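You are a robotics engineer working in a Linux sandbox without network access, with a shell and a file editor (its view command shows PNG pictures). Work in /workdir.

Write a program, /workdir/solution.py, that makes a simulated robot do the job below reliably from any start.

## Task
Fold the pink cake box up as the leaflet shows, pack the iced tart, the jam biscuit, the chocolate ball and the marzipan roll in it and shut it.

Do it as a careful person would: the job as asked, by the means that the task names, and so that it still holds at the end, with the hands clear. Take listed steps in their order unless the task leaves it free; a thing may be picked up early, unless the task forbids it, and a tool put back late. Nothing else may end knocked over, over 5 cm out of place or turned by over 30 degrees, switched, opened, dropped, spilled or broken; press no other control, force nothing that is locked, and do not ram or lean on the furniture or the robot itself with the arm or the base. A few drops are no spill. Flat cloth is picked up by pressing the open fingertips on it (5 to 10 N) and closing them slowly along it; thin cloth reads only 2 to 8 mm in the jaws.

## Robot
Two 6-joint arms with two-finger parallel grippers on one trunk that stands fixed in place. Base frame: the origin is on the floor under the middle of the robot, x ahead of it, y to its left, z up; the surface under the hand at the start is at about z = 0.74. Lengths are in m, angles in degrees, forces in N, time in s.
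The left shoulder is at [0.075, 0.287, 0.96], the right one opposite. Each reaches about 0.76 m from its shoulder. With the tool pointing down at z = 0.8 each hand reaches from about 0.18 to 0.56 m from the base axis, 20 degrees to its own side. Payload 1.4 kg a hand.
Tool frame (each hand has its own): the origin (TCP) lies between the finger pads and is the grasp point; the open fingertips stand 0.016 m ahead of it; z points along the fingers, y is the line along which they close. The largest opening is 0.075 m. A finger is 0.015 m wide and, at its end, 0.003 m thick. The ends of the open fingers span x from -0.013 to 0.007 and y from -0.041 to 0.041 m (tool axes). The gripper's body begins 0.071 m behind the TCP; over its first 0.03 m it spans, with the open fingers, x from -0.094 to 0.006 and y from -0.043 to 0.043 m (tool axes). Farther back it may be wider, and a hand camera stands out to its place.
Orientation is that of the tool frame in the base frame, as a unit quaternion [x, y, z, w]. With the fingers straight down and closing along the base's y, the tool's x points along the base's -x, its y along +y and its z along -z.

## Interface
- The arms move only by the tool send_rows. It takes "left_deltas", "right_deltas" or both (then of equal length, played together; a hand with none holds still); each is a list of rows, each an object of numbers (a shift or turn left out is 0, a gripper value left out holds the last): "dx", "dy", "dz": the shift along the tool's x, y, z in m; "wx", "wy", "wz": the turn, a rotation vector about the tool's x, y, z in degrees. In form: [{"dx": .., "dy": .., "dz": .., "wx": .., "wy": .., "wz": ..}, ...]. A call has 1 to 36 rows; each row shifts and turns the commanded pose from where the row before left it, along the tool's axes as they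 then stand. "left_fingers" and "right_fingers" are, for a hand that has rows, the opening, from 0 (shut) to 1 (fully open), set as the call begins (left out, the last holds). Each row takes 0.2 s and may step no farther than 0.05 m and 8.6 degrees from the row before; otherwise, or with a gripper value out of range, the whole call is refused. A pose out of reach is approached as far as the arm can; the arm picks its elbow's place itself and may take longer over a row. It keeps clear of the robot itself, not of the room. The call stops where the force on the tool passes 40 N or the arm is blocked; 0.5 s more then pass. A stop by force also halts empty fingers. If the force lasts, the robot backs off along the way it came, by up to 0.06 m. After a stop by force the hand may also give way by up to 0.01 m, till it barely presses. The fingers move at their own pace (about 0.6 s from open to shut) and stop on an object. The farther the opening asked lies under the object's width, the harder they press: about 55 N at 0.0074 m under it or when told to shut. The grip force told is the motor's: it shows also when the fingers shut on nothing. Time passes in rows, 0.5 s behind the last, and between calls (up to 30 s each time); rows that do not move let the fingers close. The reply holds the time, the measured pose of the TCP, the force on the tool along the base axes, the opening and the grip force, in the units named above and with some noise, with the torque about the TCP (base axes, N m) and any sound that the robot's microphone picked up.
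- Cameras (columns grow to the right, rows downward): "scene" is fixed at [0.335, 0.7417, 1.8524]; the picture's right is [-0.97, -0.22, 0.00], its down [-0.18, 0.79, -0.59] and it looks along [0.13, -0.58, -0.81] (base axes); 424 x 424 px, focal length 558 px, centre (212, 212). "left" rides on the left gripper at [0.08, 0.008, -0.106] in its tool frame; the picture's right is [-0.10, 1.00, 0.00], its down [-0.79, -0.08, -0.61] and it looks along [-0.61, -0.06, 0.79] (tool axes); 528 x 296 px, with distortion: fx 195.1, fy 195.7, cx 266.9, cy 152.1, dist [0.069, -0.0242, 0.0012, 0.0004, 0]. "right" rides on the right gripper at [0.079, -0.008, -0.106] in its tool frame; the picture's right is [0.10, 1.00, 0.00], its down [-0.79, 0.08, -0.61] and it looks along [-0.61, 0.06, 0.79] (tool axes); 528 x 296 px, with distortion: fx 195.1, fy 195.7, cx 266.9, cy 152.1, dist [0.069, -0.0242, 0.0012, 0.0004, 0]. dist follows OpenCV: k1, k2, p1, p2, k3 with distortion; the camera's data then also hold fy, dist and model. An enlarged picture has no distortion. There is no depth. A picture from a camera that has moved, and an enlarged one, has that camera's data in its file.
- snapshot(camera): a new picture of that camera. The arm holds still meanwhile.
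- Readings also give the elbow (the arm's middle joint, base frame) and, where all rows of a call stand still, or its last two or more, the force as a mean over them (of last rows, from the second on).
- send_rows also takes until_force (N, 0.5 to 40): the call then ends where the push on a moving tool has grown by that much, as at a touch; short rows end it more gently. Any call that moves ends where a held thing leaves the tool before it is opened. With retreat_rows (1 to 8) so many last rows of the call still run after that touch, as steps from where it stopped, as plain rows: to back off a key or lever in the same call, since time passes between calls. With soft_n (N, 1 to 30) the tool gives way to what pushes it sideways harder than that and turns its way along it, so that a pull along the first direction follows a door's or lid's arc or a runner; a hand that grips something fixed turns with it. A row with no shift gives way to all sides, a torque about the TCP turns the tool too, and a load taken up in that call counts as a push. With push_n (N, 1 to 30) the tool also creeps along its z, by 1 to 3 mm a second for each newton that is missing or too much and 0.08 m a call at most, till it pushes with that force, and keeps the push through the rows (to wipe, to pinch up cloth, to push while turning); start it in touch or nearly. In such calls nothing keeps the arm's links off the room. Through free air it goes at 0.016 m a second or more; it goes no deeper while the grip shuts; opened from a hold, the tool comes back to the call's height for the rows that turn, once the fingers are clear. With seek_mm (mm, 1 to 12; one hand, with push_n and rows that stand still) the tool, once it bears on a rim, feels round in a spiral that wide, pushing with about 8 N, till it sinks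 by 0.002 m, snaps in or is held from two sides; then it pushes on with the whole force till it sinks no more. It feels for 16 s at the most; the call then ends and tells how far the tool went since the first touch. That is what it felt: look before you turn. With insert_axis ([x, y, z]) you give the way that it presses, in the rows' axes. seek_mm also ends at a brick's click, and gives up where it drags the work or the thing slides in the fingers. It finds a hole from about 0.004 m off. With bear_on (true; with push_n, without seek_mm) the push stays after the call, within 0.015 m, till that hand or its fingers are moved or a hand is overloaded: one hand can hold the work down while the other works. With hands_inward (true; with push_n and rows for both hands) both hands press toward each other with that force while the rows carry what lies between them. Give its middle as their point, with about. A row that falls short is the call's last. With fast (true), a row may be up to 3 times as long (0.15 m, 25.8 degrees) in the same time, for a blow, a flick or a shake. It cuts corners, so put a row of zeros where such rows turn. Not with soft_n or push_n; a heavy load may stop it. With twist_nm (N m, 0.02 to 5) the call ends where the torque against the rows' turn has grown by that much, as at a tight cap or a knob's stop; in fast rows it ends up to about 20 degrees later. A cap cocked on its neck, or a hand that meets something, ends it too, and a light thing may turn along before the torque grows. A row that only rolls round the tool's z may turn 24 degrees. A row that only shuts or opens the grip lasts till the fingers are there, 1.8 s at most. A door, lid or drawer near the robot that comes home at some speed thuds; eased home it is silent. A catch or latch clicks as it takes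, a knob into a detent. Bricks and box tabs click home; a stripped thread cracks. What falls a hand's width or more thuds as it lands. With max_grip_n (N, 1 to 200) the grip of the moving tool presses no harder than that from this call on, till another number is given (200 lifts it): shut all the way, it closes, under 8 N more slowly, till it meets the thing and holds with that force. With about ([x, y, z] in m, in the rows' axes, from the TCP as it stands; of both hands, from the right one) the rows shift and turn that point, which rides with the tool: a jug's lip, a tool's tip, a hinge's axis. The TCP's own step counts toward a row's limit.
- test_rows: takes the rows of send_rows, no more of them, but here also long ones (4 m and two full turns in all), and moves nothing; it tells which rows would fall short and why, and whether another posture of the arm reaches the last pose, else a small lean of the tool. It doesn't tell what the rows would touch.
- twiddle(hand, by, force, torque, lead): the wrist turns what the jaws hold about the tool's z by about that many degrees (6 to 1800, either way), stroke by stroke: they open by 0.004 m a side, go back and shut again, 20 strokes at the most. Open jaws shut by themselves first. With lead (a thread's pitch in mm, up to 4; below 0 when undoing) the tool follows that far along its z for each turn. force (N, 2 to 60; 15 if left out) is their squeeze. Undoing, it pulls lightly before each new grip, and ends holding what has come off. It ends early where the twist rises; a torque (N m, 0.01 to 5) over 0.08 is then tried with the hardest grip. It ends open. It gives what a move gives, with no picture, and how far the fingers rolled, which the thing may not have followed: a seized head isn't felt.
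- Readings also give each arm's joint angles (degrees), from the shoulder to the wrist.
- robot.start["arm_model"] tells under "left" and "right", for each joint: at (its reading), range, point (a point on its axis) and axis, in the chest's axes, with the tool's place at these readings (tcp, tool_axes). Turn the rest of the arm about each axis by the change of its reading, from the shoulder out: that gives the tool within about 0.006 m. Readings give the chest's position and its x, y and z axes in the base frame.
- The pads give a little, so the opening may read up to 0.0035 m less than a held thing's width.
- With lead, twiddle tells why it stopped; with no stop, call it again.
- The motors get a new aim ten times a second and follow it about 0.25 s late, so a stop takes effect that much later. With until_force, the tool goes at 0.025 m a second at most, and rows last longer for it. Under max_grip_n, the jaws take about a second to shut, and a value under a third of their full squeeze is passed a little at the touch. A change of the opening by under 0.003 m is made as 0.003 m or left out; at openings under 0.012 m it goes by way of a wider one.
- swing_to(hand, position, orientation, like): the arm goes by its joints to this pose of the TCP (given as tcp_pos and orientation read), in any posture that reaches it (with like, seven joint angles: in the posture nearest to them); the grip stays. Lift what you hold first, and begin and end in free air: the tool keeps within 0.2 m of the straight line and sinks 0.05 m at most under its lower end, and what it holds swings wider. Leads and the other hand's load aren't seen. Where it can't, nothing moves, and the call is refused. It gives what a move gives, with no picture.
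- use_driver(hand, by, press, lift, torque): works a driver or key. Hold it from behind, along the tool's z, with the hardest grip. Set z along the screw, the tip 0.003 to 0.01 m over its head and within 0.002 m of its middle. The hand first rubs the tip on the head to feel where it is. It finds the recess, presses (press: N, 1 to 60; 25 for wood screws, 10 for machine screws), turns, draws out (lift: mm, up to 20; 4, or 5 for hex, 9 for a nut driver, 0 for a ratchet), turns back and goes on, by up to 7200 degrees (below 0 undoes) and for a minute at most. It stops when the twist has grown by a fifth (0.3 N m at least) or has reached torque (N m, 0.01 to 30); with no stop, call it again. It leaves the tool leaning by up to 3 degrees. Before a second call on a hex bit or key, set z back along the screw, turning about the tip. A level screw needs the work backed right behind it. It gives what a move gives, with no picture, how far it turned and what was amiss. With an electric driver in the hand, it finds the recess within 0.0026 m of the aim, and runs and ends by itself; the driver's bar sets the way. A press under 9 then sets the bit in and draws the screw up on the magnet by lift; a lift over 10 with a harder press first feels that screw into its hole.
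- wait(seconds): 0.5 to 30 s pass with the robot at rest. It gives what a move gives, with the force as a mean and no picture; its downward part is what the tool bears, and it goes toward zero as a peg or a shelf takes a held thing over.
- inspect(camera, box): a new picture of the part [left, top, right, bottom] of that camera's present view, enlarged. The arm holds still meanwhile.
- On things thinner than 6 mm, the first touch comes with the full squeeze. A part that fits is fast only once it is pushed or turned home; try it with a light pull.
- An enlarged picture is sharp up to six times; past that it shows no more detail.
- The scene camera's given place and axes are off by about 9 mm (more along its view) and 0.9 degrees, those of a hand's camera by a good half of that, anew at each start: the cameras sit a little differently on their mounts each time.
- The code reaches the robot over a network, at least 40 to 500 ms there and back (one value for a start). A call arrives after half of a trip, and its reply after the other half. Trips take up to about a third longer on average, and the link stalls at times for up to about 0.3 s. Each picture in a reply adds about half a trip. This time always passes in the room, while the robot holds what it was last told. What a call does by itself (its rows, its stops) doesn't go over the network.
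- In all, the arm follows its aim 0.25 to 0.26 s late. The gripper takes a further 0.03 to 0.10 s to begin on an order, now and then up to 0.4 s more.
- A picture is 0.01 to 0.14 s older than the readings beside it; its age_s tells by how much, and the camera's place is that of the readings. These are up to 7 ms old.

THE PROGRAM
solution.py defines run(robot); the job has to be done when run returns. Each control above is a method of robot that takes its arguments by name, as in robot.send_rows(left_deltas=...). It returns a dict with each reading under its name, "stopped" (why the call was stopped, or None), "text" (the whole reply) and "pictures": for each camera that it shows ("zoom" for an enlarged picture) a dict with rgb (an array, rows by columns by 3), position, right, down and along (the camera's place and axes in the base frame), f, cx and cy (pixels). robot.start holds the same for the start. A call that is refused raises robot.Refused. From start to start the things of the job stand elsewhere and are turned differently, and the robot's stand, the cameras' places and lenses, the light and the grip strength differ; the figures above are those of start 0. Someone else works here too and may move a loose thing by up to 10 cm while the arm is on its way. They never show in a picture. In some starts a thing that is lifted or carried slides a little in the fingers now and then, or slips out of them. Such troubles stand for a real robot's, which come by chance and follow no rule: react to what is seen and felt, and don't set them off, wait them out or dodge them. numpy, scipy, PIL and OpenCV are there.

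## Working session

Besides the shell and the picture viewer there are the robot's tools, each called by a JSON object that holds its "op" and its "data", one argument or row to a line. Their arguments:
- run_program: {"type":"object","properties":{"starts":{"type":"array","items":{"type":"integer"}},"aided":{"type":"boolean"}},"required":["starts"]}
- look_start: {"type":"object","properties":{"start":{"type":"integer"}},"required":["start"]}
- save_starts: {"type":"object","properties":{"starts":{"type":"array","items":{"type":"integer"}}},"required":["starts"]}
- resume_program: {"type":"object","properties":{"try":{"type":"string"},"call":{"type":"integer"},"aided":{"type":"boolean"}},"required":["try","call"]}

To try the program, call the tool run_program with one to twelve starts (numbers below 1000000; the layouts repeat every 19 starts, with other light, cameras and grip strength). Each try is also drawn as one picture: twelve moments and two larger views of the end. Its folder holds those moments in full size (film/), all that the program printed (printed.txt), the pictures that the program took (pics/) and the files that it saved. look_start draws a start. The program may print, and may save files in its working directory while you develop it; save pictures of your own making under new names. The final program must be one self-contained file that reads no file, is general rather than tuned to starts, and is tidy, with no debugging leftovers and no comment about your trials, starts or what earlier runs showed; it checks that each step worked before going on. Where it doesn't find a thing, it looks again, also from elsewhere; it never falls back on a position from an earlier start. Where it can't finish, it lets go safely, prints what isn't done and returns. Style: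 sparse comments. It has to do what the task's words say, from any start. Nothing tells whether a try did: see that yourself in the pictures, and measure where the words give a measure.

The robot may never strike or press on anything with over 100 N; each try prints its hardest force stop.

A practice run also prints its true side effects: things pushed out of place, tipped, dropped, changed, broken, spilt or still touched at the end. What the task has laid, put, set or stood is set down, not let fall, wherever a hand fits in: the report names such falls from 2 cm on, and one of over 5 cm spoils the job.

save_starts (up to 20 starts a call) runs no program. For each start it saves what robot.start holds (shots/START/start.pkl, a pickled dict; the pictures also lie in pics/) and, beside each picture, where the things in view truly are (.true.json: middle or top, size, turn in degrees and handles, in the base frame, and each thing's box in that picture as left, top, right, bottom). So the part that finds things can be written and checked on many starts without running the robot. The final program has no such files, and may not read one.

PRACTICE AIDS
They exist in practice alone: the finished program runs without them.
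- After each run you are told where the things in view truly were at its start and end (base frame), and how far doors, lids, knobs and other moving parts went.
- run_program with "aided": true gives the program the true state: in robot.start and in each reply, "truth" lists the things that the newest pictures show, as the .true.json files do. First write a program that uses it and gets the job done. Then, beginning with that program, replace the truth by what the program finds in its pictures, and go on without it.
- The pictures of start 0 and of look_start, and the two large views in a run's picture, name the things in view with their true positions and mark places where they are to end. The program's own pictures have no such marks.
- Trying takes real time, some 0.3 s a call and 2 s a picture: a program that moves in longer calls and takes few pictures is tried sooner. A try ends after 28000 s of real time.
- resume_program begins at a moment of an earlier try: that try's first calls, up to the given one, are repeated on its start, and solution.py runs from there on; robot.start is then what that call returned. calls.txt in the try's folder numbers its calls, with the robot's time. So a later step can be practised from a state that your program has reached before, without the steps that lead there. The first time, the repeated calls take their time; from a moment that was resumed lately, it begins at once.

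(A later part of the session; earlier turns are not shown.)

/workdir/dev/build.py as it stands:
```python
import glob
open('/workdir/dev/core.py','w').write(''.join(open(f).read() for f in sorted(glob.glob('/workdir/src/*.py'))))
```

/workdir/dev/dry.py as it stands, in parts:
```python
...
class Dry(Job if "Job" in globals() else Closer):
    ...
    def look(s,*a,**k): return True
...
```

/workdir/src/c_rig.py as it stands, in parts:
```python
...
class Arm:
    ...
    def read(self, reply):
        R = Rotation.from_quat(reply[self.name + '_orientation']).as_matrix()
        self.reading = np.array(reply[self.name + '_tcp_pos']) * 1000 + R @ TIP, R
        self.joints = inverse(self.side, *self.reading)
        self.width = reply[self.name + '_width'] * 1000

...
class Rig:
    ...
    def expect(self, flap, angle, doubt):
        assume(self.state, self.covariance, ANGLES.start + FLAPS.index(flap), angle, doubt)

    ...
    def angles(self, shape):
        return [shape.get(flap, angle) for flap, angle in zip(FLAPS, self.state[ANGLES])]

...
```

```bash
cd /workdir; cat src/e_fold.py
```

```text
# ---------------------------------------------------------------- folding

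BACK_POSE = vec(403, 174, 75)
# For each ear, as its sweep begins and ends: the hand's heading, where it leans and how far, and the tips' height.
SWEEPS = {
    'left front ear': ((80, -40, 22, 18), (75, -125, 22, 19)),
    'left back ear': ((-68, -70, 50, 24), (-68, -70, 32, 24)),
    'right front ear': ((100, 65, 38, 18), (55, 110, 30, 20)),
    'right back ear': ((68, 70, 50, 24), (68, 70, 32, 24)),
}


def sprung(angle):
    """Where a crease comes to rest after it was held at an angle."""
    return 0.634 * angle - 5


class Folder(Hands):
    EARS = vec(370, 230, 2)

    def check_grip(self, arm, flap):
        if not 0.4 < arm.width < 8:
            raise Failure(f'the {flap} is not in the fingers')

    def pinch(self, arm, flap, edge, outward, camera_side, press=18, squeeze=16, tilt=31):
        """Bends a flat flap up: one finger stands on the panel behind it, the other takes its edge along."""
        axis, level = np.cross(outward, Z), hand(bearing(-camera_side))
        R = rot(axis, -1.2) @ level
        middle = lambda height: (self.on(flap, edge, {flap: 0.85 * self.angle(flap)}) * [1, 1, 0] - 33 * outward + height * Z, R)
        self.hover(arm, *middle(60))
        self.go(arm, middle(10), step=15)
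        self.look(arm)
        self.go(arm, middle(CARD / 2), force=-5 * Z, step=5, pause=1)
        self.feel_table(arm, O, CARD / 2)
        self.go(arm, middle(CARD / 2), force=-press * Z, step=5)
        self.move(arm, opening=54 - np.clip(self.angle(flap) - 8, 0, 20) / 2, max_grip_n=squeeze)
        at = pad(R, -outward, arm.width + 2)
        anchor, R = self.where(arm, at) * [1, 1, 0] + CARD * Z, rot(axis, tilt) @ level
        self.go(arm, (anchor, R), force=-press * Z, at=at, swing=8)
        self.note('tilted', arm, at)
        self.go(arm, (anchor + 2 * Z, R), at=at, opening=75, max_grip_n=200)
        self.go(arm, (anchor + 45 * Z, rot(axis, tilt / 2) @ level), at=at)
        self.loosen(9, 2)
        self.hover(arm, *middle(135), flap, self.angle(flap) + vec(3, 12), 4)
        self.note('rest', arm, at)

    def lift_flap(self, flap, edge, outward, camera_side, enough):
        for count in range(8):
            self.pinch(self.left, flap, edge, outward, camera_side)
            if self.angle(flap) > enough * min(1, 1.3 - count / 10):
                return
        raise Failure(f'the {flap} does not come off the table')

    def scoop(self, arm, flap, edge, A, opening=44):
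        """Slides a finger under a flap that stands off the table and grips it; returns the point held."""
        angle = np.clip(self.angle(flap) * 1.25 + 25, 50, 85)
        R = self.held(flap, edge, A, {flap: angle})[1]
        outward = np.cross(Z, PANELS[flap][2])
        at = pad(R, outward, opening) + lower_corner(R)
        self.hover(arm, self.on(flap, edge) + 15 * outward + 35 * Z, R, at=at)
        overlap = min(22, (self.on(flap, edge)[2] - 4.5) / -R[2, 2])
        under = self.on(flap, edge) + overlap * R[:, 2]
        self.go(arm, (under + 16 * outward + 10 * Z, R), at=at, opening=opening, step=15)
        self.go(arm, (under + 16 * outward, R), (under - 2 * outward, R), at=at, step=6)
        self.note('under', arm, at)
        point = edge + overlap * A[:, 2]
        self.go(arm, self.held(flap, point, A, {flap: angle}), opening=0, step=12, pause=1)
        self.expect(flap, angle, 5)
        self.loosen(4, 2)
        self.note(f'gripped {overlap:.0f} {arm.width:.2f}', arm)
        self.check_grip(arm, flap)
        return point

    def shift_box(self, goal):
        """Carries the box by its front wall to a pose (x, y, yaw)."""
        arm, grip = self.left, self.held('front', vec(-90, 0, 0), astride(X, Y), {'front': 90})
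        self.hover(arm, grip[0] + 50 * Z, grip[1])
        self.go(arm, grip, step=15)
        self.move(arm, opening=0)
        self.carry(arm, (grip[0] + 2 * Z, grip[1]), goal)
        self.go(arm, grip, force=-2 * Z)
        self.move(arm, opening=75)
        self.hover(arm, grip[0] + 70 * Z, grip[1])

    def sweep_ear(self, arm, ear, top=150, push=1.5):
        """Takes an ear round with the shut fingers until it's bent well past the right angle."""
        side, end = arm.side, 1 if 'back' in ear else -1
        start = min(self.angle(ear), 90) - 8
        first, last = vec(*SWEEPS[ear][0]), vec(*SWEEPS[ear][1])

        def pose(angle):
            *axes, height = first + (last - first) * np.clip((angle - 20) / 90, 0, 1)
            return self.on(ear, vec((HALF_DEPTH + height) * end, 130.5 * side, -11), {ear: angle}), \
                hand(axes[0], heading(axes[1]), axes[2])

        def inward(angle):
            return unit(self.on(ear, Z, {ear: angle}) - self.on(ear, O, {ear: angle}))

        tip, R = pose(start)
        self.hover(arm, tip - 60 * R[:, 2], R)
        self.go(arm, (tip - 50 * R[:, 2], R), opening=0, pause=1)
        self.go(arm, (tip, R), step=12)
        self.note('behind', arm)
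        self.move(arm, *[self.aim(arm, *pose(a), push * min(a / 90, 1) * inward(a)) for a in np.linspace(start + 10, top, 14)], step=10)
        self.note('swept', arm)
        self.wait(6)
        self.note('held', arm)
        self.go(arm, *map(pose, np.linspace(top, 80, 5)))
        tip, R = pose(80)
        self.go(arm, (tip + 60 * Z, R))
        wall = PANELS[ear][0]
        self.expect(wall, self.angle(wall) - 4, 4)
        self.loosen(2, 1)
        self.hover(arm, vec(30 - 20 * end, 110 * side, 130), hand(-68 * side, heading(-70 * side), 25), ear, (86, 3), 3)
        self.note('rest', arm)
        return self.angle(ear) > 45

    def fold_ear(self, arm, ear):
        if not any(self.sweep_ear(arm, ear) for _ in range(3)):
            raise Failure(f'the {ear} does not fold in')

    def fold_front(self):
        """Stands the front wall up, turns the box by it to where the wrist has room, and bends it well over."""
        arm = self.left
        for side in (1,) if self.state[2] > -12 else (-1, 1):
            edge, A = vec(-110.5, 30 * side, 0), astride(X, side * Y)
            if self.angle('front') < 36:
                self.lift_flap('front', edge, -X, side * Y, 36)
            point = self.scoop(arm, 'front', edge, A)
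            at = lambda angle: self.held('front', point, A, {'front': angle})
            self.go(arm, *map(at, np.linspace(self.angle('front'), 90, 3)), force=-8 * Z, step=10)
            self.expect('front', 90, 3)
            self.carry(arm, (self.where(arm) + 3 * Z, at(90)[1]), BACK_POSE if side > 0 else vec(370, 240, 22))
            self.note('carried', arm)
            top = 145 if side > 0 else 100
            self.go(arm, *map(at, np.linspace(90, top, 12)), force=-10 * Z, step=10)
            self.note('over', arm)
            self.wait(8)
            self.go(arm, *map(at, np.linspace(top, 90, 6)), force=-4 * Z)
            self.move(arm, opening=75)
            self.withdraw(arm)
            self.expect('front', sprung(top), 2)
            self.look(arm)
            self.note('front done', arm)

    def fold_back(self):
        """Takes the lid round by its wing, and the back wall with it, while the other hand holds the floor down."""
        arm, A = self.left, astride(-Y, -X, -20)
        self.lift_flap('left wing', vec(180, 125.5, 0), Y, -X, 20)
        self.pin(self.right, vec(-10, -40, 0), hand(0, X, 30), 20)
        point = self.scoop(arm, 'left wing', vec(166, 125.5, 0), A)
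        at = lambda back, lid: self.held('left wing', point, A, {'back': back, 'lid': lid, 'left wing': 65})
        lid = lambda back: np.interp(back, [0, 25, 50, 90, 120, 144], [0, -30, -55, -70, -76, -80])
        self.move(arm, *[self.aim(arm, *at(b, lid(b)), (5 + (b > 75)) * rot(Y, -b) @ Z) for b in np.linspace(0, 144, 16)], step=8)
        self.note('over', arm)
        self.wait(12)
        self.note('held', arm)
        self.go(arm, *[at(90 + 54 * s, -42 - 38 * s) for s in (0.75, 0.5, 0.25, 0)], step=10)
        tip, R = at(90, -42)
        self.move(arm, opening=50)
        self.go(arm, (tip - 40 * R[:, 2], R))
        self.move(arm, opening=75)
        for flap, angle, doubt in (('back', 76, 5), ('lid', -37, 6), ('left wing', 35, 4),
                                   ('left back ear', -3, 4), ('right back ear', -3, 4)):
            self.expect(flap, angle, doubt)
        self.loosen(7, 3)
        self.look(arm)
        self.note('back done', arm)
        self.withdraw(self.right)
        self.park(self.right)

    def fold_ears(self):
        left, right = self.arms
        self.shift_box(self.EARS)
        self.park(left)
        self.pin(right, vec(10, -50, 0), hand(-30, heading(30), 30))
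        for ear in ('left front ear', 'left back ear'):
            self.fold_ear(left, ear)
        self.withdraw(right)
        self.park(right)
        self.pin(left, vec(0, 50, 0), hand(-75, heading(-90), 35))
        for ear in ('right front ear', 'right back ear'):
            self.fold_ear(right, ear)

    def fold_right_side(self):
        left, right = self.arms
        self.lift_edge(right)
        self.raise_side(right)
        self.withdraw(left)
        self.hold_ear(left)
        self.loosen(5, 3)
        self.hover(right, vec(-5, -150, 105), hand(0, X, 15))
        self.roll_side(right)
        if not self.lock_side(right):
            raise Failure('the right tabs do not click')
        self.withdraw(left, opening=34)
        self.loosen(3, 2)

    def fold_left_side(self):
        left, right = self.arms
        self.lift_edge(left)
        self.raise_side(left)
        self.roll_side(left)
        if not self.lock_side(left):
            raise Failure('the left tabs do not click')
        self.leave_wall(left)
        for flap, angle, doubt in (('left wing', 15, 12), ('right wing', 0, 8), ('lid', -41, 8), ('tuck', 0, 4)):
            self.expect(flap, angle, doubt)
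        self.loosen(3, 2)
        self.hover(left, vec(20, 110, 170), hand(0, X, 30))
        self.leave_wall(right)
        self.park(right)

    def leave_wall(self, arm):
        self.go(arm, (self.where(arm), hand(0, X, 15)))
        self.move(arm, opening=30)
        self.withdraw(arm)
        self.move(arm, opening=75)

    def lift_edge(self, arm, push=8):
        """Raises a side flap's free edge by pushing a pad against it and drawing it up."""
        side, name = arm.side, arm.name
        inward = -side * Y

        def aim(y, z, force=O, tilt=2):
            R = rot(X, -tilt * side) @ hand(0, X, tilt / 2)
            return self.aim(arm, vec(0, y * side, z), R, force, pad(R, side * Y))

        R = rot(X, -8 * side) @ hand(0)
        at = pad(R, side * Y)
        self.hover(arm, vec(0, 205 * side, 70), R, at=at)
        self.move(arm, aim(203, 14), step=15)
        self.look(arm)
        self.move(arm, aim(202, 0, -8 * Z), aim(197, 0, push * inward - 8 * Z), aim(197, 0, push * inward - 3 * Z), step=4)
        self.move(arm, aim(197, 5, push * inward + Z), step=2)
        self.move(arm, aim(193, 18, 3.5 * inward + Z), aim(177, 37, 2.5 * inward + Z, 6), aim(150, 50, 2 * inward + Z, 12), step=5)
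        self.note('lifted', arm, at)
        self.wait(2)
        self.move(arm, aim(190, 50, O, 12), aim(215, 70, O, 12))
        for part, angle, doubt in (('outer', 1, 1.5), ('top', 33, 10), ('inner', 6, 4)):
            self.expect(f'{name} {part}', angle, doubt)
        self.look(arm, name + ' top', (35, 15, 0), 7)
        self.note('rest', arm, at)

    def raise_side(self, arm):
        """Takes the outer wall up with a pad under the inner one and holds it till its crease has set."""
        side, name = arm.side, arm.name
        R = rot(X, -35 * side) @ hand(0, X, 10)
        at = pad(R, side * Y, 56)
        aim = lambda y, z, force=O: self.aim(arm, vec(0, y * side, z), R, force, at)

        def arc(angle, force=1.5):
            y, z, _ = vec(91, 0, 0) + 69 * heading(angle)
            return aim(y, z, force * rot(X, side * angle) @ Z)

        _, y, z = np.abs(self.on(name + ' inner', vec(0, 197.2 * side, 0)))
        low = max(z - 26, 4)
        y -= 0.7 * (z - low)
        self.move(arm, aim(y + 32, low + 25), aim(y + 16, low), opening=56, step=12)
        self.note('before', arm, at)
        self.move(arm, aim(y, low), *map(arc, (16, 30)), step=5)
        self.note('under', arm, at)
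        self.move(arm, *map(arc, (45, 60, 75, 88, 97)), step=7)
        self.note('up', arm, at)
        self.wait(6)
        self.move(arm, arc(75, 0), arc(50, 0), aim(175, 60), aim(205, 80))
        for part, angle, doubt in (('outer', 47, 6), ('top', 31, 5), ('inner', 7, 3)):
            self.expect(f'{name} {part}', angle, doubt)
        self.look(arm)
        self.note('rest', arm, at)

    def hold_ear(self, arm, lean=35):
        """Grips the folded back ear and sets it down on the floor, which stands the back wall upright."""
        ear, A = arm.name + ' back ear', None
        final = vec(26, 88 * arm.side, 24), hand(0, X, lean)

        def pose(back):
            Q = rot(-Y, back - 90)
            return HALF_DEPTH * X + Q @ (final[0] - HALF_DEPTH * X), Q @ final[1]

        tip, R = pose(min(self.angle('back'), 85))
        self.hover(arm, tip - 55 * R[:, 2], R)
        self.go(arm, (tip - 45 * R[:, 2], R), opening=34, pause=1)
        self.go(arm, (tip, R), step=12)
        self.move(arm, opening=0)
        self.note('ear gripped', arm)
        self.move(arm, self.aim(arm, *pose(82), -3 * Z), self.aim(arm, *pose(91), -8 * Z), step=5, pause=1)
        self.expect('back', 90, 2)
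        self.note('ear down', arm)

    def roll_side(self, arm, lean=15):
        """Takes the flap over the ears with one finger while the other backs the outer wall."""
        side = arm.side

        def fork(y, z, tilt, opening=48):
            R = rot(X, -side * tilt) @ hand(0, X, lean)
            return vec(-5, side * y, z) - R @ pad(R, -side * Y, opening), R

        around = lambda angle, radius=39: vec(94, 52) + radius * heading(angle)[:2]
        self.go(arm, fork(170, 100, 30), fork(160, 72, 30), opening=48)
        self.note('behind', arm)
        self.go(arm, fork(138, 74, 30), fork(110, 86, 35), fork(*around(115), 40), step=8)
        self.note('115', arm)
        self.go(arm, fork(*around(135), 42), fork(*around(155), 34), fork(*around(180), 22), step=5)
        self.note('180', arm)
        for angle, opening, tilt in ((200, 44, 14), (220, 37, 10), (240, 25, 6)):
            self.go(arm, fork(*around(angle, 37), tilt, opening), force=-2 * Z, opening=opening, step=5, max_grip_n=30, pause=1)
            self.note(f'fork {angle}', arm)

    def lock_side(self, arm, lean=15):
        """Clamps the two walls lightly and slides down them, so that the pad drags the tabs into their slots."""
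        wall = lambda z, y: (vec(-12, y, z), hand(0, X, lean))
        y, self.clicks = 86 * arm.side, 0
        for height in (15, 22, 10, 22, 7, 22):
            self.go(arm, wall(height, y - 3 * arm.side), opening=17, step=6, pause=1, max_grip_n=200)
            self.go(arm, wall(2 * height - self.where(arm)[2], y), opening=0, max_grip_n=18, pause=3)
            self.note('squeezed', arm)
            if arm.width > 8:
                self.move(arm, opening=0, max_grip_n=200, pause=1)
                self.note('hard', arm)
            _, y, z = self.where(arm)
            self.move(arm, opening=0, max_grip_n=6, pause=2)
            self.move(arm, self.aim(arm, *wall(z, y), -7 * Z), self.aim(arm, *wall(5, y), -12 * Z), step=5, pause=3)
            self.note('slid', arm)
            if self.clicks:
                break
            self.go(arm, wall(4, y), opening=17, max_grip_n=200)
        self.move(arm, opening=0, max_grip_n=200)
        for part in ('outer', 'top', 'inner', 'front ear', 'back ear'):
            self.expect(f'{arm.name} {part}', 90, 0.5)
            self.fixed.add(f'{arm.name} {part}')
        self.expect('front', 87, 1.5)
        self.expect('back', 88, 1.5)
        return self.clicks > 0
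```

```bash
cd /workdir; cat src/f_pack.py src/g_shut.py src/h_job.py; cat dev/dry.py lg.sh
```

```text
# ---------------------------------------------------------------- packing; cakes are kept track of in the base frame

Cake = namedtuple('Cake', 'width height spot heading leans')
CAKES = {
    'iced tart': Cake(54, 25, (26, -35), 0, (28, 24, 33, 38)),
    'jam biscuit': Cake(48, 24, (-19, 30), 0, (24, 20, 29)),
    'chocolate ball': Cake(42, 30, (31, 40), 0, (32, 28, 38)),
    'marzipan roll': Cake(26, 25, (-25, -33), 90, (22, 12, 32, 40, 2, -5)),
}
TRAY, GRIP_HEIGHT, CAKE_GRIP = TABLE + 4, 5, 4.5


def leaning(yaw, lean):
    return hand(yaw, heading(yaw), lean)


def arm_room(arm, tip, R):
    """How far a pose in the base frame is from the joints' ends (degrees) and from the robot's body (2 mm)."""
    joints = inverse(arm.side, tip, R)
    balls, radii = arm_balls(arm.side, joints)[3:], BALL_RADII[3:]
    return min(joint_margin(joints), np.min(balls[:, 0] - radii - np.where(balls[:, 2] - radii < 905, 164, 125)) / 2)


class Packer(Folder):
    def choose_grasp(self, name, centre, axis, leans):
        """The most roomy heading and lean for the right hand at a cake, and that room."""
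        yaws = range(-120, 131, 10) if axis is None else (axis, axis + 180)
        others = np.array([vec(*place_[:2], TRAY + CAKES[other].height) + CAKES[other].width / 2 * heading(a)
                           for other, (place_, _) in self.cakes.items() if other != name for a in range(0, 360, 30)] + [O])
        options = []
        for yaw, (rank, lean) in product(yaws, enumerate(leans)):
            R, tip = leaning(yaw, lean), vec(*centre[:2], TRAY + GRIP_HEIGHT)
            room = min(arm_room(self.right, tip, R), arm_room(self.right, tip + 70 * Z, R),
                       2 * hand_distance((others - tip) @ R, 75).min() + 4)
            options.append((min(room, 16) + room / 20 - 2 * rank, room, yaw, lean))
        return max(options)[1:]

    def pick(self, name, yaw, lean):
        arm, cake, R = self.right, CAKES[name], leaning(yaw, lean)
        at = lower_corner(R)
        aim = lambda height: self.aim_world(arm, vec(*self.cakes[name][0][:2], TRAY + height), R, at=at)
        self.travel(arm, aim(80), 75)
        self.sight(name)
        self.move(arm, aim(42), step=15)
        self.sight(name)
        self.move(arm, aim(GRIP_HEIGHT), step=10, opening=min(75, cake.width + 26))
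        self.move(arm, opening=0, max_grip_n=CAKE_GRIP, pause=6)
        self.note('grip', arm)
        self.move(arm, aim(42), step=12)
        self.sight(name)
        self.note('lifted', arm)

    def put(self, name, lean):
        arm, cake = self.right, CAKES[name]
        R = leaning(cake.heading, lean)
        aim = lambda height: self.aim(arm, vec(*cake.spot, CARD + GRIP_HEIGHT + height), R, at=lower_corner(R))
        self.move(arm, *self.transit(arm, aim(62), 70), step=25, swing=7)
        self.look(arm)
        self.note('above', arm)
        self.move(arm, aim(62), aim(-3), step=8, pause=1)
        self.note('down', arm)
        self.move(arm, opening=cake.width + 6, max_grip_n=200, pause=1)
        self.move(arm, aim(85), step=12)
        self.move(arm, opening=75)
        self.look(arm)
        self.note('put', arm)


# ---------------------------------------------------------------- the lid

SIDE_CLAMP = 'lid', vec(168, 72, 0), astride(-Y, X, -30)
END_CLAMP = 'lid', vec(201, -25, 0), astride(-X, -Y, -50)


class Closer(Packer):
    def frame(self, flap, angle):
        return panel_frames(self.angles({flap: angle}))[flap]

    def in_box(self, arm):
        return self.where(arm), box_frame(self.state)[1].T @ self.pose(arm)[1]

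    def other(self, arm):
        return self.left if arm is self.right else self.right

    def bend_wing(self, arm, R, turning, top):
        """Takes a wing round with the shut fingers, pushing as hard as it takes while the hand that holds the lid
        pushes back. Returns the angle reached and a function that gives both hands' commands for other angles."""
        wing, inward, holder = arm.name + ' wing', -arm.side * Y, self.other(arm)

        def pose(angle):
            (o, F), Q = self.frame(wing, angle), rot(Z, turning * angle / top) @ R
            along = F.T @ Q[:, 2]
            behind = 4 - 12 * min(0, along[2]) / max(along @ inward, 0.45)
            return o + F @ vec(180, 113 * arm.side, -behind), Q

        def commands(angle, share, grip):
            (point, Q), force = pose(angle), share * self.frame(wing, angle)[1] @ push
            return {arm: [self.aim(arm, point, Q, force)],
                    holder: [self.aim(holder, point, grip[1], -force - 1.5 * Z, grip[1].T @ (point - grip[0]))]}

        start = min(self.angle(wing), 80) - 14
        tip, Q = pose(start)
        self.hover(arm, tip - 60 * Q[:, 2], Q)
        self.note('hover', arm)
        tip, Q = pose(start)
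        self.go(arm, (tip - 50 * Q[:, 2], Q), opening=0, pause=1)
        self.go(arm, (tip, Q), step=12)
        grip, goal, push, lag = self.in_box(holder), start + 14, O, 0
        for _ in range(14):
            step = min(top - goal, np.clip((24 if goal < 85 else 15) - lag, 0, 24))
            push = push + 2 * Z * np.clip(90 - goal, 0, step) / 90
            goal += step
            self.run(commands(goal, 1, grip), step=10)
            origin, H = self.in_box(holder)
            finger = grip[0] + grip[1] @ H.T @ (self.where(arm) - origin)
            miss = self.frame(wing, goal)[1].T @ (pose(goal)[0] - finger)
            lag = np.degrees(miss[2] / 33)
            self.note(f'goal {goal:.0f} lag {lag:.0f} dr {miss @ inward:.0f} push {push}', arm)
            if goal - lag > top - 4 or push[2] > 5:
                break
            push = push + 0.08 * (miss[2] * Z + (miss @ inward) * inward)
        return goal - lag, commands

    def fold_right_wing(self, top=148):
        arm = self.right
        angle, commands = self.bend_wing(arm, hand(45, heading(60), 65), -30, top)
        self.wait(6)
        self.note('held', arm)
        grip = self.held(*SIDE_CLAMP)
        for back, share in ((top - 20, 0.4), (top - 45, 0.1), (65, 0)):
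            self.run(commands(back, share, grip))
        self.withdraw(arm, 60)
        self.move(arm, opening=75)
        self.loosen(5, 3)
        self.expect('lid', self.angle('lid'), 3)
        self.expect('right wing', 0.634 * angle - 5, 4)
        self.look(arm)
        self.note('rest', arm)

    def guide_left_wing(self):
        """Holds the wing in while the other hand lowers the lid, until the wall has taken it."""
        arm = self.left
        _, commands = self.bend_wing(arm, hand(90, heading(-75), 50), 0, 106)
        paths = {arm: [], self.right: []}
        for lid in np.linspace(self.angle('lid'), 54, 16):
            self.expect('lid', lid, 3)
            for each, command in commands(106, 1, self.held(*END_CLAMP)).items():
                paths[each] += command
        self.run(paths, pause=1)
        self.note('guided', arm)
        self.withdraw(arm, 50)
        self.expect('left wing', 87, 1)
        self.steer_lid(self.right, END_CLAMP, 60, self.state[BOX].copy())
        self.note('lowered', self.right)

    def crease_tuck(self, top=105):
        """Bends the tuck over in a firm grip while the other hand takes the lid back."""
        arm, grip = self.right, ('tuck', vec(249, -48, 0), astride(-X, -Y, -60))
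        self.hover(arm, vec(20, -150, 160), hand(45, heading(60), 60))
        self.note('hover', arm)
        tip, R = self.held(*grip)
        self.go(arm, (tip - 75 * R[:, 2], R))
        self.go(arm, (tip, R), opening=50, step=15)
        self.move(arm, opening=0, max_grip_n=200)
        self.note('gripped', arm)
        start = self.angle('lid'), self.angle('tuck')

        def swing(first, last, count):
            shapes = [{'lid': lid, 'tuck': tuck} for lid, tuck in np.linspace(first, last, count)]
            self.run({arm: [self.aim(arm, *self.held(*grip, shape)) for shape in shapes],
                      self.left: [self.aim(self.left, *self.held(*SIDE_CLAMP, shape), -1.5 * Z) for shape in shapes]})

        swing(start, (-20, top), 20)
        self.note('swung', arm)
        self.wait(6)
        self.note('held', arm)
        swing((-20, top), (-5, 60), 8)
        self.move(arm, opening=40)
        self.withdraw(arm, 70)
        self.move(arm, opening=75)
        self.loosen(5, 3)
        self.expect('lid', -5, 3)
        self.expect('tuck', 60, 4)
        self.note('rest', arm)

    def clamp_tuck(self):
        """Comes down on the tuck with one finger while the other passes behind the lid, and clamps the two."""
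        arm = self.right
        astride_lid = lambda down: self.held('lid', vec(223.5 - down, -25, 7), END_CLAMP[2])
        self.hover(arm, *astride_lid(-65))
        self.note('hover', arm)
        along = -self.frame('lid', self.angle('lid'))[1][:, 0]
        self.go(arm, astride_lid(-25), opening=40, step=15, pause=1)
        self.note('above', arm)
        for down, force in ((-10, 1.5), (5, 2.5), (20, 2.5)):
            self.go(arm, astride_lid(down), force=force * along, step=8)
            self.note(f'down {down}', arm)
        self.move(arm, opening=0, max_grip_n=25, pause=3)
        self.note('squeezed', arm)
        self.go(arm, self.held(*END_CLAMP), opening=0, max_grip_n=200)
        self.expect('tuck', 175, 1)
        self.note('clamped', arm)

    def steer_lid(self, arm, grip, lid, goal):
        """Takes the box to a pose and its lid to an angle with the hand that holds the lid."""
        start, path = np.r_[self.state[BOX], self.angle('lid')], []
        for share in np.linspace(0, 1, 5):
            *self.state[BOX], angle = start + share * (np.r_[goal, lid] - start)
            path.append(self.aim(arm, *self.held(*grip, {'lid': angle}), -1.5 * Z))
        self.move(arm, *path, step=12, swing=5, pause=1)
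        self.expect('lid', lid, 4)
        self.loosen(8, 3)

    def clamp_lid(self):
        arm = self.left
        outside = lambda d: self.held('lid', SIDE_CLAMP[1] + d * vec(0.15, 1, 0) + 6 * Z, SIDE_CLAMP[2])
        self.hover(arm, *outside(85))
        self.note('hover', arm)
        self.go(arm, outside(50), outside(0), step=15)
        self.go(arm, self.held(*SIDE_CLAMP), opening=0, pause=3)
        self.expect('left wing', 0, 1)
        self.note('clamped', arm)

    def shut_lid(self):
        arm, R = self.left, hand(-45, heading(-60), 22)
        on_lid = lambda angle, gap=0: (self.on('lid', vec(188, 40, -CARD - gap), {'lid': angle}), R)
        self.hover(arm, on_lid(60)[0] + 60 * Z, R)
        self.note('hover', arm)
        angle = self.angle('lid')
        self.go(arm, on_lid(angle, 35), opening=0, pause=1)
        self.go(arm, on_lid(angle), force=-Z, step=10)
        self.note('on lid', arm)
        self.move(self.right, opening=26)
        self.withdraw(self.right, 55)
        self.note('right off', self.right)
        self.go(arm, *map(on_lid, (65, 75, 85)), force=-2 * Z, step=6)
        self.note('85', arm)
        self.go(arm, on_lid(90), force=-6 * Z, step=6)
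        self.note('90', arm)
        self.wait(8)
        self.note('held', arm)
        self.go(arm, on_lid(90), on_lid(85), on_lid(70), on_lid(50), step=6)
        self.note('up', arm)
        for flap, angle in (('lid', 91), ('tuck', 95), ('left wing', 89), ('right wing', 89)):
            self.expect(flap, angle, 2)


# ---------------------------------------------------------------- the job

class Job(Closer):
    def survey(self):
        """Searches the table for the box from above, from several places if need be."""
        for place_ in ((330, 190), (330, 330), (400, 60), (430, 220)):
            self.travel(self.left, (vec(*place_, 960), hand(0, X, -15)), 75)
            scene = Picture(self.robot.snapshot(camera='scene')['pictures']['scene'])
            self.state[:2] = 400, place_[1]
            if self.adopt(self.search(self.left, self.snapshot(self.left), 192, np.arange(-180, 180, 8), scene)):
                self.note('found', self.left)
                return
        raise Failure('the box is not to be found')

    def find_blank(self):
        self.park(self.right)
        for _ in range(4):
            self.survey()
            goal = self.in_free_area(420, 200 if self.state[2] > -12 else 280, self.state[2])[:2]
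            if np.linalg.norm(self.state[:2] - goal) < 25:
                return
            self.drag(goal)
        raise Failure('the blank does not slide into place')

    def set_box(self):
        arm, grip = self.left, (vec(-12, 88, 28), hand(0, X, 15))
        self.hover(arm, grip[0] + 60 * Z, grip[1])
        self.go(arm, grip, opening=40, step=15)
        self.move(arm, opening=0)
        self.carry(arm, (grip[0] + Z, grip[1]), vec(335, 140, 38))
        self.move(arm, opening=40)
        self.withdraw(arm)
        self.move(arm, opening=75)
        self.look(arm)
        self.note('set', arm)
        self.park(arm)

    def pack(self):
        self.cakes, self.packed = {}, []
        for name in CAKES:
            self.sight(name)
            room, yaw, lean = self.choose_grasp(name, *self.cakes[name], CAKES[name].leans)
            self.note(f'{name} room {room:.0f} yaw {yaw:.0f} lean {lean}')
            self.pick(name, yaw, lean)
            self.put(name, lean)
            self.packed.append(name)
            del self.cakes[name]
        self.park(self.right)

    def crease_lid(self):
        self.clamp_lid()
        self.steer_lid(self.left, SIDE_CLAMP, -5, vec(338, 142, 12))
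        self.crease_tuck()
        self.fold_right_wing()

    def hand_over_lid(self):
        self.steer_lid(self.left, SIDE_CLAMP, 15, self.state[BOX].copy())
        self.clamp_tuck()
        self.move(self.left, opening=40)
        self.withdraw(self.left, 90)
        self.steer_lid(self.right, END_CLAMP, -3, self.state[BOX].copy())

    def close_lid(self):
        self.guide_left_wing()
        self.shut_lid()
        self.withdraw(self.left)
        self.hover(self.left, vec(-60, 60, 170), hand(0))
        self.note('end', self.left)
        for arm in self.arms:
            self.park(arm)

    STEPS = ('find_blank', 'fold_front', 'fold_back', 'fold_ears', 'fold_right_side', 'fold_left_side', 'set_box', 'pack',
             'crease_lid', 'hand_over_lid', 'close_lid')
from design import *
class Dry(Job if "Job" in globals() else Closer):
    "perfect robot; reports margins between notes"
    def __init__(s,x,y,yaw,**k):
        Folder.__init__(s,Fake()); s.state[:3]=x,y,yaw; s.far=640; s.reset(); s.out=[]; s.skip=[]
        for f in FLAPS:
            if short(f) in k: s.expect(f,k[short(f)],1)
    def reset(s): s.m=dict(j=(99,''),q3=0,body=99,gap=199,card=(99,''))
    def jm(s,arm,q):
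        m=np.minimum(q-JOINT_RANGE[:,0],JOINT_RANGE[:,1]-q); s.m['j']=min(s.m['j'],(round(m.min()),f'{arm.name[0]}J{m.argmin()+1}'))
    def aim_world(s,arm,point,R,force=O,at=O):
        q=inverse(arm.side,point-R@at,R); s.jm(arm,q); e=np.linalg.norm(forward(arm.side,q)[0]-point+R@at)
        if e>1: s.m['j']=min(s.m['j'],(-18-round(e),arm.name[0]+'R'))
        if np.any(force):
            t=jacobian(arm.side,q).T@np.r_[force,np.cross(R@at,force)]; s.jm(arm,q+np.degrees(t/JOINT_STIFFNESS))
        return point-R@at,R
    def run(s,paths,step=25,swing=7.5,openings=None,pause=0,**o):
        for arm,w in (openings or {}).items(): arm.width=max(w,1)
        for arm,path in paths.items():
            other=s.right if arm is s.left else s.left; ob=arm_balls(other.side,other.joints)[None]
            o_,B=box_frame(s.state); P=np.r_[RIM,FACE]; Ow=np.r_[RIM_OWNER,FACE_OWNER]
            pts=place(s.state[ANGLES],P,Ow)[0]; names=np.array([short(n) for n in PANELS])[Ow]
            keep=(pts[:,2]>4)&~np.isin(names,s.skip); pts=pts[keep]@B.T+o_; names=names[keep]
            for a,b in zip([arm.command]+path,path):
                for _,(tip,R) in rows_between(a,b,15,8):
                    q=inverse(arm.side,tip,R); s.jm(arm,q); s.m['q3']=max(s.m['q3'],round(q[2])); bl=arm_balls(arm.side,q)
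                    s.m['body']=min(s.m['body'],round(np.min(bl[3:,0]-BALL_RADII[3:]-np.where(bl[3:,2]-BALL_RADII[3:]<905,168,125))))
                    s.m['gap']=min(s.m['gap'],round(gap(bl[None],ob)))
                    if len(pts):
                        d=np.minimum(hand_distance((pts-tip)@R,arm.width),(cdist(pts,bl[:8])-BALL_RADII[:8]).min(1)); s.m['card']=min(s.m['card'],(round(d.min()),str(names[d.argmin()])))
                    s.m['card']=min(s.m['card'],(round(card(np.zeros((0,3)),tip-TABLE*Z,R,0)),'table'))
            if path: arm.command=arm.reading=path[-1]; arm.joints=inverse(arm.side,*arm.command)
        return True
    def wait(s,t): pass
    def feel_table(s,*a): pass
    def pose(s,arm): return arm.command
    def look(s,*a,**k): return True
    def note(s,tag,*a):
        m=s.m; s.out.append((tag,m)); s.reset()
    def report(s,each=True):
        f=lambda m:f"{m['j'][1]}:{m['j'][0]} q3:{m['q3']} b{m['body']} gap{m['gap']} {m['card'][1]}:{m['card'][0]}"
        if each: r=' | '.join(f'{t}: {f(m)}' for t,m in s.out)
        else:
            ms=[m for _,m in s.out]; r=f({k:(max if k=='q3' else min)(m[k] for m in ms) for k in ms[0]})
        s.out=[]; return r
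#!/bin/bash
# last N run logs
for d in $(ls /workdir/runs | tail -${1:-1}); do echo "=== $d"; cat /workdir/runs/$d/log.txt | cut -c1-${2:-260}; done
```

```bash
cd /workdir; python3 - <<'E'
s=open('dev/dry.py').read()
s=s.replace("def look(s,*a,**k): return True","def look(s,arm,flap=None,angles=(None,),doubt=5):\n        if flap: s.expect(flap,angles[0],1)\n        return True")
open('dev/dry.py','w').write(s)
E
python3 dev/build.py; cat dev/d8.py; cd dev; python3 d8.py
```

```text
from dry import *
import sys
for P in [(370,230,2)]:
    g=Dry(*P,front=86,back=75,lid=-40,lw=35); L,R=g.arms; g.park(R); g.park(L); g.reset(); g.shift_box=lambda p:None
    g.skip=['lfe','lbe','rfe','rbe']
    g.fold_ears(); o=g.out; print(P)
    for k in range(4): g.out=o[4*k:4*k+4]; print('   ',g.report())
    g.skip=['ro','rt','ri','lo','lt','li','lbe','rfe','rbe','lfe']; g.lock_side=lambda a:(g.go(a,(vec(-12,86*a.side,5),hand(0,X,15))),g.note('lock'),[g.expect(f'{a.name} {p}',90,1) for p in('outer','top','inner')])
    g.fold_right_side(); print('  R',g.report(False)); g.fold_left_side(); print('  L',g.report(False))
(370, 230, 2)
    behind: lJ4:15 q3:147 b25 gap108 lid:19 | swept: lJ3:30 q3:145 b50 gap58 front:23 | held: :99 q3:0 b99 gap199 :99 | rest: lJ4:17 q3:115 b99 gap58 front:23
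    behind: lJ4:11 q3:102 b99 gap92 lw:6 | swept: lJ6:22 q3:124 b99 gap61 lw:11 | held: :99 q3:0 b99 gap199 :99 | rest: lJ4:29 q3:124 b99 gap61 lw:15
    behind: lJ4:15 q3:127 b8 gap80 front:20 | swept: rJ3:8 q3:119 b30 gap13 front:18 | held: :99 q3:0 b99 gap199 :99 | rest: rJ3:7 q3:79 b99 gap13 front:18
    behind: rJ3:7 q3:104 b99 gap114 rw:9 | swept: rJ3:25 q3:99 b99 gap23 table:13 | held: :99 q3:0 b99 gap199 :99 | rest: rJ3:23 q3:87 b99 gap23 lid:25
  R rJ4:5 q3:148 b62 gap44 rw:8
  L lJ4:10 q3:153 b13 gap24 lw:-19
```

{"op": "run_program", "data": {
  "starts": [0,13],
  "aided": true
}}

```text
start 0: the program ran to its end; ended at 177 s after 117 calls; force stops 2, the hardest at 40 N; side effects: none; picture: runs/063_start0/film.png
truly, at the start (base frame, m): pink cake box middle [0.407, 0.15, 0.741], turned -84.0 degrees; iced tart middle [0.486, -0.153, 0.756], turned -41.0 degrees; pink cake box inside top [0.411, 0.15, 0.742], turned -84.0 degrees; jam biscuit middle [0.558, -0.216, 0.756], turned -41.0 degrees; chocolate ball middle [0.407, -0.244, 0.759], turned -41.0 degrees; marzipan roll middle [0.48, -0.307, 0.756], turned -35.0 degrees; cake sheet middle [0.483, -0.23, 0.744], turned -41.0 degrees; pink cake box front wall middle [0.323, 0.141, 0.741], turned to 0.0 degrees (shut 90.0, open 0.0); pink cake box right front ear middle [0.337, 0.028, 0.741], turned to -0.0 degrees (shut 90.0, open 0.0); pink cake box left front ear middle [0.312, 0.254, 0.741], turned to -0.0 degrees (shut 90.0, open 0.0); pink cake box right inner wall middle [0.426, -0.022, 0.741], turned to 0.0 degrees (shut 90.0, open 0.0); pink cake box right outer wall middle [0.42, 0.034, 0.741], turned to -0.0 degrees (shut 90.0, open 0.0); pink cake box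 right wall top middle [0.423, 0.005, 0.741], turned to 0.0 degrees (shut 90.0, open 0.0); pink cake box left outer wall middle [0.394, 0.266, 0.741], turned to -0.0 degrees (shut 90.0, open 0.0); pink cake box left wall top middle [0.391, 0.294, 0.741], turned to 0.0 degrees (shut 90.0, open 0.0); pink cake box back wall middle [0.491, 0.159, 0.741], turned to -0.0 degrees (shut 90.0, open 0.0)
truly, at the end (base frame, m): pink cake box middle [0.412, 0.175, 0.741], turned -16.0 degrees; iced tart middle [0.486, -0.153, 0.756], turned -41.0 degrees; pink cake box inside top [0.413, 0.179, 0.742], turned -16.0 degrees; jam biscuit middle [0.558, -0.216, 0.756], turned -41.0 degrees; chocolate ball middle [0.407, -0.244, 0.759], turned -41.0 degrees; marzipan roll middle [0.48, -0.307, 0.756], turned -35.0 degrees; pink cake box left lid wing middle [0.362, 0.367, 0.747], turned to 18.4 degrees (shut 90.0, open 0.0); pink cake box lid middle [0.458, 0.337, 0.741], turned to 0.1 degrees (shut 90.0, open 0.0); pink cake box tuck flap middle [0.48, 0.414, 0.741], turned to 0.3 degrees (shut 90.0, open 0.0); pink cake box left back ear middle [0.325, 0.286, 0.742], turned to 1.1 degrees (shut 90.0, open 0.0); pink cake box back wall middle [0.435, 0.256, 0.741], turned to -0.1 degrees (shut 90.0, open 0.0); pink cake box right lid wing middle [0.557, 0.311, 0.741], turned to 0.2 degrees (shut 90.0, open 0.0); pink cake box left outer wall middle [0.3, 0.207, 0.741], turned to 0.0 degrees (shut 90.0, open 0.0); pink cake box left wall top middle [0.272, 0.215, 0.741], turned to 0.2 degrees (shut 90.0, open 0.0); pink cake box right back ear middle [0.545, 0.224, 0.741], turned to 0.2 degrees (shut 90.0, open 0.0); pink cake box left inner wall middle [0.246, 0.223, 0.741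], turned to 0.1 degrees (shut 90.0, open 0.0)
truly, parts that move: pink cake box front wall turns from 90 (shut) to 0 (open) degrees: 0 at the start, 0 to 145.5 on the way, 86.3 at the end; pink cake box right front ear turns from 90 (shut) to 0 (open) degrees: -0 at the start, -9.7 to -0 on the way, -1.2 at the end; pink cake box left front ear turns from 90 (shut) to 0 (open) degrees: -0 at the start, -9.7 to -0 on the way, -1.2 at the end; pink cake box right inner wall turns from 90 (shut) to 0 (open) degrees: 0 at the start, 0 to 0 on the way, 0 at the end; pink cake box right outer wall turns from 90 (shut) to 0 (open) degrees: -0 at the start, -0.1 to 0.2 on the way, 0.2 at the end; pink cake box right wall top turns from 90 (shut) to 0 (open) degrees: 0 at the start, -0.1 to 0.1 on the way, 0.1 at the end; pink cake box left outer wall turns from 90 (shut) to 0 (open) degrees: -0 at the start, -0 to 0.8 on the way, 0 at the end; pink cake box left wall top turns from 90 (shut) to 0 (open) degrees: 0 at the start, 0 to 0.2 on the way, 0.2 at the end
FAILED in fold_back

start 13: the program ran to its end; ended at 244 s after 146 calls; force stops 0; side effects: none; picture: runs/063_start13/film.png
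truly, at the start (base frame, m): pink cake box middle [0.364, 0.221, 0.741], turned -141.0 degrees; iced tart middle [0.468, -0.179, 0.756], turned -45.0 degrees; pink cake box inside top [0.366, 0.217, 0.742], turned -141.0 degrees; jam biscuit middle [0.536, -0.247, 0.756], turned -45.0 degrees; chocolate ball middle [0.384, -0.265, 0.759], turned -45.0 degrees; marzipan roll middle [0.452, -0.332, 0.756], turned -39.0 degrees; pink cake box right back ear middle [0.328, 0.084, 0.741], turned to 0.0 degrees (shut 90.0, open 0.0); pink cake box right outer wall middle [0.273, 0.146, 0.741], turned to -0.0 degrees (shut 90.0, open 0.0); pink cake box right wall top middle [0.251, 0.128, 0.741], turned to 0.0 degrees (shut 90.0, open 0.0); pink cake box right inner wall middle [0.23, 0.111, 0.741], turned to 0.0 degrees (shut 90.0, open 0.0); pink cake box back wall middle [0.417, 0.155, 0.741], turned to -0.0 degrees (shut 90.0, open 0.0); pink cake box right lid wing middle [0.393, 0.024, 0.741], turned to 0.0 degrees (shut 90.0, open 0.0); pink cake box right front ear middle [0.223, 0.212, 0.741], turned to -0.0 degrees (shut 90.0, open 0.0); pink cake box lid middle [0.47, 0.091, 0.741], turned to 0.0 degrees (shut 90.0, open 0.0); pink cake box front wall middle [0.31, 0.286, 0.741], turned to 0.0 degrees (shut 90.0, open 0.0); pink cake box left back ear middle [0.505, 0.229, 0.741], turned to 0.0 degrees (shut 90.0, open 0.0)
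truly, at the end (base frame, m): pink cake box middle [0.413, 0.175, 0.741], turned -15.0 degrees; iced tart middle [0.468, -0.179, 0.756], turned -45.0 degrees; pink cake box inside top [0.414, 0.179, 0.742], turned -15.0 degrees; jam biscuit middle [0.536, -0.247, 0.756], turned -45.0 degrees; chocolate ball middle [0.384, -0.265, 0.759], turned -45.0 degrees; marzipan roll middle [0.452, -0.332, 0.756], turned -39.0 degrees; pink cake box left lid wing middle [0.359, 0.365, 0.747], turned to 18.5 degrees (shut 90.0, open 0.0); pink cake box lid middle [0.456, 0.337, 0.741], turned to 0.1 degrees (shut 90.0, open 0.0); pink cake box tuck flap middle [0.476, 0.415, 0.741], turned to 0.4 degrees (shut 90.0, open 0.0); pink cake box left back ear middle [0.324, 0.284, 0.741], turned to 0.7 degrees (shut 90.0, open 0.0); pink cake box back wall middle [0.435, 0.257, 0.741], turned to -0.1 degrees (shut 90.0, open 0.0); pink cake box right lid wing middle [0.555, 0.314, 0.741], turned to 1.0 degrees (shut 90.0, open 0.0); pink cake box left outer wall middle [0.3, 0.204, 0.741], turned to 0.3 degrees (shut 90.0, open 0.0); pink cake box right back ear middle [0.545, 0.226, 0.741], turned to 0.5 degrees (shut 90.0, open 0.0); cake sheet middle [0.46, -0.256, 0.744], turned -45.0 degrees; pink cake box front wall middle [0.398, 0.116, 0.767], turned to 86.0 degrees (shut 90.0, open 0.0)
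truly, parts that move: pink cake box right back ear turns from 90 (shut) to 0 (open) degrees: 0 at the start, 0 to 1.4 on the way, 0.5 at the end; pink cake box right outer wall turns from 90 (shut) to 0 (open) degrees: -0 at the start, -0 to 1 on the way, 0.4 at the end; pink cake box right wall top turns from 90 (shut) to 0 (open) degrees: 0 at the start, 0 to 0.4 on the way, 0.4 at the end; pink cake box right inner wall turns from 90 (shut) to 0 (open) degrees: 0 at the start, 0 to 0 on the way, 0 at the end; pink cake box back wall turns from 90 (shut) to 0 (open) degrees: -0 at the start, -0.1 to 1.7 on the way, -0.1 at the end; pink cake box right lid wing turns from 90 (shut) to 0 (open) degrees: 0 at the start, 0 to 1 on the way, 1 at the end; pink cake box right front ear turns from 90 (shut) to 0 (open) degrees: -0 at the start, -8.4 to -0 on the way, -1.2 at the end; pink cake box lid turns from 90 (shut) to 0 (open) degrees: 0 at the start, 0 to 0.1 on the way, 0.1 at the end
FAILED in fold_back
```

```bash
cd /workdir; ./lg.sh 2 200 | grep -v "touch\|held"
```

```text
=== 063_start0
5 3s found l [-56.3  41.3 213.8] f [0. 0. 0.] w75 |  | [407 150   6]  [405 146   5]
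17 22s found l [-19.1 -27.2 212.8] f [-0.  0.  0.] w74 |  | [367 214   2]  [362 212   1]
== ck find_blank call 17 t 22.3
26 43s tilted l [-39.1  28.3  -2.4] f [ -1.9  -0.3 -16.8] w54 | front=13(-0) | [366 214   3]  [361 211   2]
30 47s rest l [-43.7  30.9 120.1] f [-0.  0. -0.] w74 | front=13(14) | [366 214   3]  [358 211   3]
39 62s tilted l [-41.8  26.5  -2.4] f [ -1.3  -0.1 -15.5] w52 | front=43(13) | [373 213   3]  [360 212   2]
43 66s rest l [-52.2  29.4 120.2] f [-0.  0. -0.] w75 | front=22(21) | [373 213   3]  [365 212   3]
  # 51 ['stopped in row 3 (left hand): the force on the tool passed its limit at 40 N (the readings are from after the stop); the commanded pose is now the measured one']
52 81s tilted l [-48.1  31.7   3.5] f [-0.2  0.4 -1. ] w49 | front=28(22) | [379 213   2]  [366 211   2]
56 86s rest l [-48.2  27.8 115.1] f [ 0. -0. -0.] w75 | front=28(28) | [380 213   2]  [371 212   2]
65 98s tilted l [-43.5  25.3   0.3] f [ -1.3  -0.2 -17.7] w44 | front=76(29) | [381 211   3]  [372 211   2]
69 102s rest l [-55.3  31.9 125.8] f [-0.1  0.   0.7] w74 | front=36(35) | [385 211   3]  [376 211   3]
  # 76 ['stopped in row 1 (left hand): the force on the tool passed its limit at 40 N (the readings are from after the stop); the commanded pose is now the measured one']
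78 112s tilted l [-30.   25.9   1.4] f [ -2.3   0.2 -18.7] w71 | front=49(37) | [385 211   3]  [376 211   3]
82 116s rest l [-36.9  27.2 121. ] f [ 0. -0. -0.] w75 | front=36(38) | [385 211   3]  [373 212   3]
87 123s under l [-92.1  28.1   8. ] f [-0.4 -0.2  1. ] w44 | front=36(35) | [385 211   3]  [375 210   3]
89 125s gripped 22 1.40 l [-55.   24.2  35.7] f [ 1.   0.5 -4.7] w1 | front=68(73) back=2(0) | [398 208   2] tilt2 [375 210   3]
92 133s carried l [-49.8  27.   34.5] f [-0.9 -0.3 -0.5] w1 |  | [414 185  74] tilt1 [403 174  75]
94 137s over l [-30.8  27.4  17.1] f [ -1.3  -0.3 -10.3] w1 | front=144(90) lfe=-5(0) rfe=-5(0) | [413 179  75]  [403 174  75]
99 152s front done l [-55.7  29.4 117.5] f [0. 0. 0.] w75 | front=86(87) | [413 175  75]  [404 170  75]
== ck fold_front call 99 t 152.2
108 169s tilted l [182.2  58.1  -2.3] f [  0.3   1.9 -16.6] w55 | lw=18(0) | [412 175  74]  [403 171  74]
 in lift_flap
    self.pinch(self.left, flap, edge, outward, camera_side)
    ~~~~~~~~~~^^^^^^^^^^^^^^^^^^^^^^^^^^^^^^^^^^^^^^^^^^^^^
  File "/workdir/dev/core.py", line 823, in pinch
    self.hover(arm, *middle(135), flap, self.angle(flap) + vec(3, 12), 4)
    ~~~~~~~~~~^^^^^^^^^^^^^^^^^^^^^^^^^^^^^^^^^^^^^^^^^^^^^^^^^^^^^^^^^^^
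  File "/workdir/dev/core.py", line 737, in hover
    raise Failure(f'the {arm.name} hand does not get to the box')
core.Failure: the left hand does not get to the box

=== 063_start13
5 4s found l [ 15.8 -32.5 212.5] f [0. 0. 0.] w75 |  | [364 221 -51]  [360 224 -51]
17 23s found l [ 27.5 -81.  216.6] f [0. 0. 0.] w75 |  | [396 257 -53]  [389 261 -53]
29 42s found l [  36.1 -102.1  213.6] f [-0. -0.  0.] w75 |  | [413 277 -54]  [400 283 -54]
== ck find_blank call 29 t 42.3
  look#33 l ok=True shift 1 n126 sp0.017 bare0.01 su2 0.4s
38 63s tilted l [-40.7 -28.1  -0.1] f [ -2.3   0.6 -18.2] w53 |  | [411 279 -54]  [401 279 -55]
42 68s rest l [-42.5 -27.5 119.1] f [-0. -0.  0.] w75 | front=1(6) | [411 279 -54]  [397 283 -55]
  look#46 l ok=True shift 1 n129 sp0.032 bare0.01 su3 0.4s
51 84s tilted l [-45.6 -31.    0.3] f [ -1.6   0.5 -17.2] w55 | front=14(2) | [411 279 -54]  [398 281 -55]
55 88s rest l [-45.7 -27.4 119.1] f [-0. -0.  0.] w75 | front=14(15) | [411 279 -54]  [396 283 -55]
  look#57 l ok=True shift 2 n167 sp0.015 bare0.00 su2 0.5s
  look#59 l ok=True shift 1 n111 sp0.024 bare0.01 su2 0.3s
64 102s tilted l [-54.  -29.1   1.6] f [ -1.6   0.4 -17.6] w51 | front=49(15) | [410 280 -54]  [398 282 -55]
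68 107s rest l [-48.2 -27.6 123.6] f [-0. -0.  0.] w75 | front=20(25) | [410 280 -54]  [394 285 -55]
77 120s tilted l [-55.3 -28.5   1.6] f [ -1.5   0.3 -17.7] w47 | front=55(23) | [409 282 -54]  [397 285 -55]
81 125s rest l [-50.5 -28.6 125.1] f [-0. -0.  0.] w75 | front=24(26) | [410 281 -54]  [394 286 -55]
  look#83 l ok=True shift 1 n162 sp0.016 bare0.01 su1 0.5s
  look#85 l ok=True shift 0 n92 sp0.026 bare0.01 su1 0.3s
90 139s tilted l [-47.1 -30.2   1.7] f [ -1.5   0.4 -17.7] w45 | front=74(25) | [408 284 -54]  [396 286 -55]
94 144s rest l [-49.2 -27.3 121.9] f [0. 0. 0.] w75 | front=35(38) | [409 282 -54]  [392 288 -55]
99 151s under l [-91.2 -29.4  11.2] f [ 0.1  0.  -0.3] w44 | front=35(37) | [411 281 -54]  [396 285 -54]
101 152s gripped 22 1.70 l [-59.7 -23.1  38.4] f [ 0.7 -0.1 -5.6] w2 | front=68(72) | [421 277 -54] tilt2 [396 285 -54]
104 160s carried l [-53.3 -27.1  40.6] f [-0.1 -0.  -1.5] w1 |  | [381 234  13] tilt2 [356 240  22]
106 164s over l [-48.7 -26.7  35.7] f [ -1.2  -3.4 -15. ] w2 | front=98(90) | [378 234  13]  [356 240  22]
111 179s front done l [-79.7 -25.1 112.1] f [-0.  0.  0.] w75 | front=57(56) | [382 233  13]  [371 232  13]
116 189s under l [-82.8  29.8  22.8] f [ 0.1  0.  -1. ] w44 | front=57(56) | [384 233  13]  [370 233  13]
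118 191s gripped 22 1.70 l [-51.5  26.7  37.4] f [ 0.4  0.5 -5.2] w2 | front=82(85) | [393 231  12] tilt2 [370 233  13]
121 198s carried l [-52.5  27.8  37.7] f [-0.6  0.  -1.1] w2 |  | [416 179  75] tilt1 [403 174  75]
123 202s over l [-25.9  28.8  18.8] f [ -3.7  -0.8 -11.6] w2 | front=144(90) lfe=-5(-0) rfe=-5(0) | [415 179  75]  [403 174  75]
128 218s front done l [-54.5  25.6 119.5] f [0. 0. 0.] w74 | front=86(90) | [414 175  76]  [400 173  76]
== ck fold_front call 128 t 217.5
  look#132 l ok=True shift 1 n81 sp0.020 bare0.00 su4 0.5s
137 235s tilted l [181.1  60.6  -1.4] f [  0.    1.4 -16.8] w55 | front=86(90) lw=43(0) | [413 175  75]  [396 177  75]
 in lift_flap
    self.pinch(self.left, flap, edge, outward, camera_side)
    ~~~~~~~~~~^^^^^^^^^^^^^^^^^^^^^^^^^^^^^^^^^^^^^^^^^^^^^
  File "/workdir/dev/core.py", line 823, in pinch
    self.hover(arm, *middle(135), flap, self.angle(flap) + vec(3, 12), 4)
    ~~~~~~~~~~^^^^^^^^^^^^^^^^^^^^^^^^^^^^^^^^^^^^^^^^^^^^^^^^^^^^^^^^^^^
  File "/workdir/dev/core.py", line 737, in hover
    raise Failure(f'the {arm.name} hand does not get to the box')
core.Failure: the left hand does not get to the box
```

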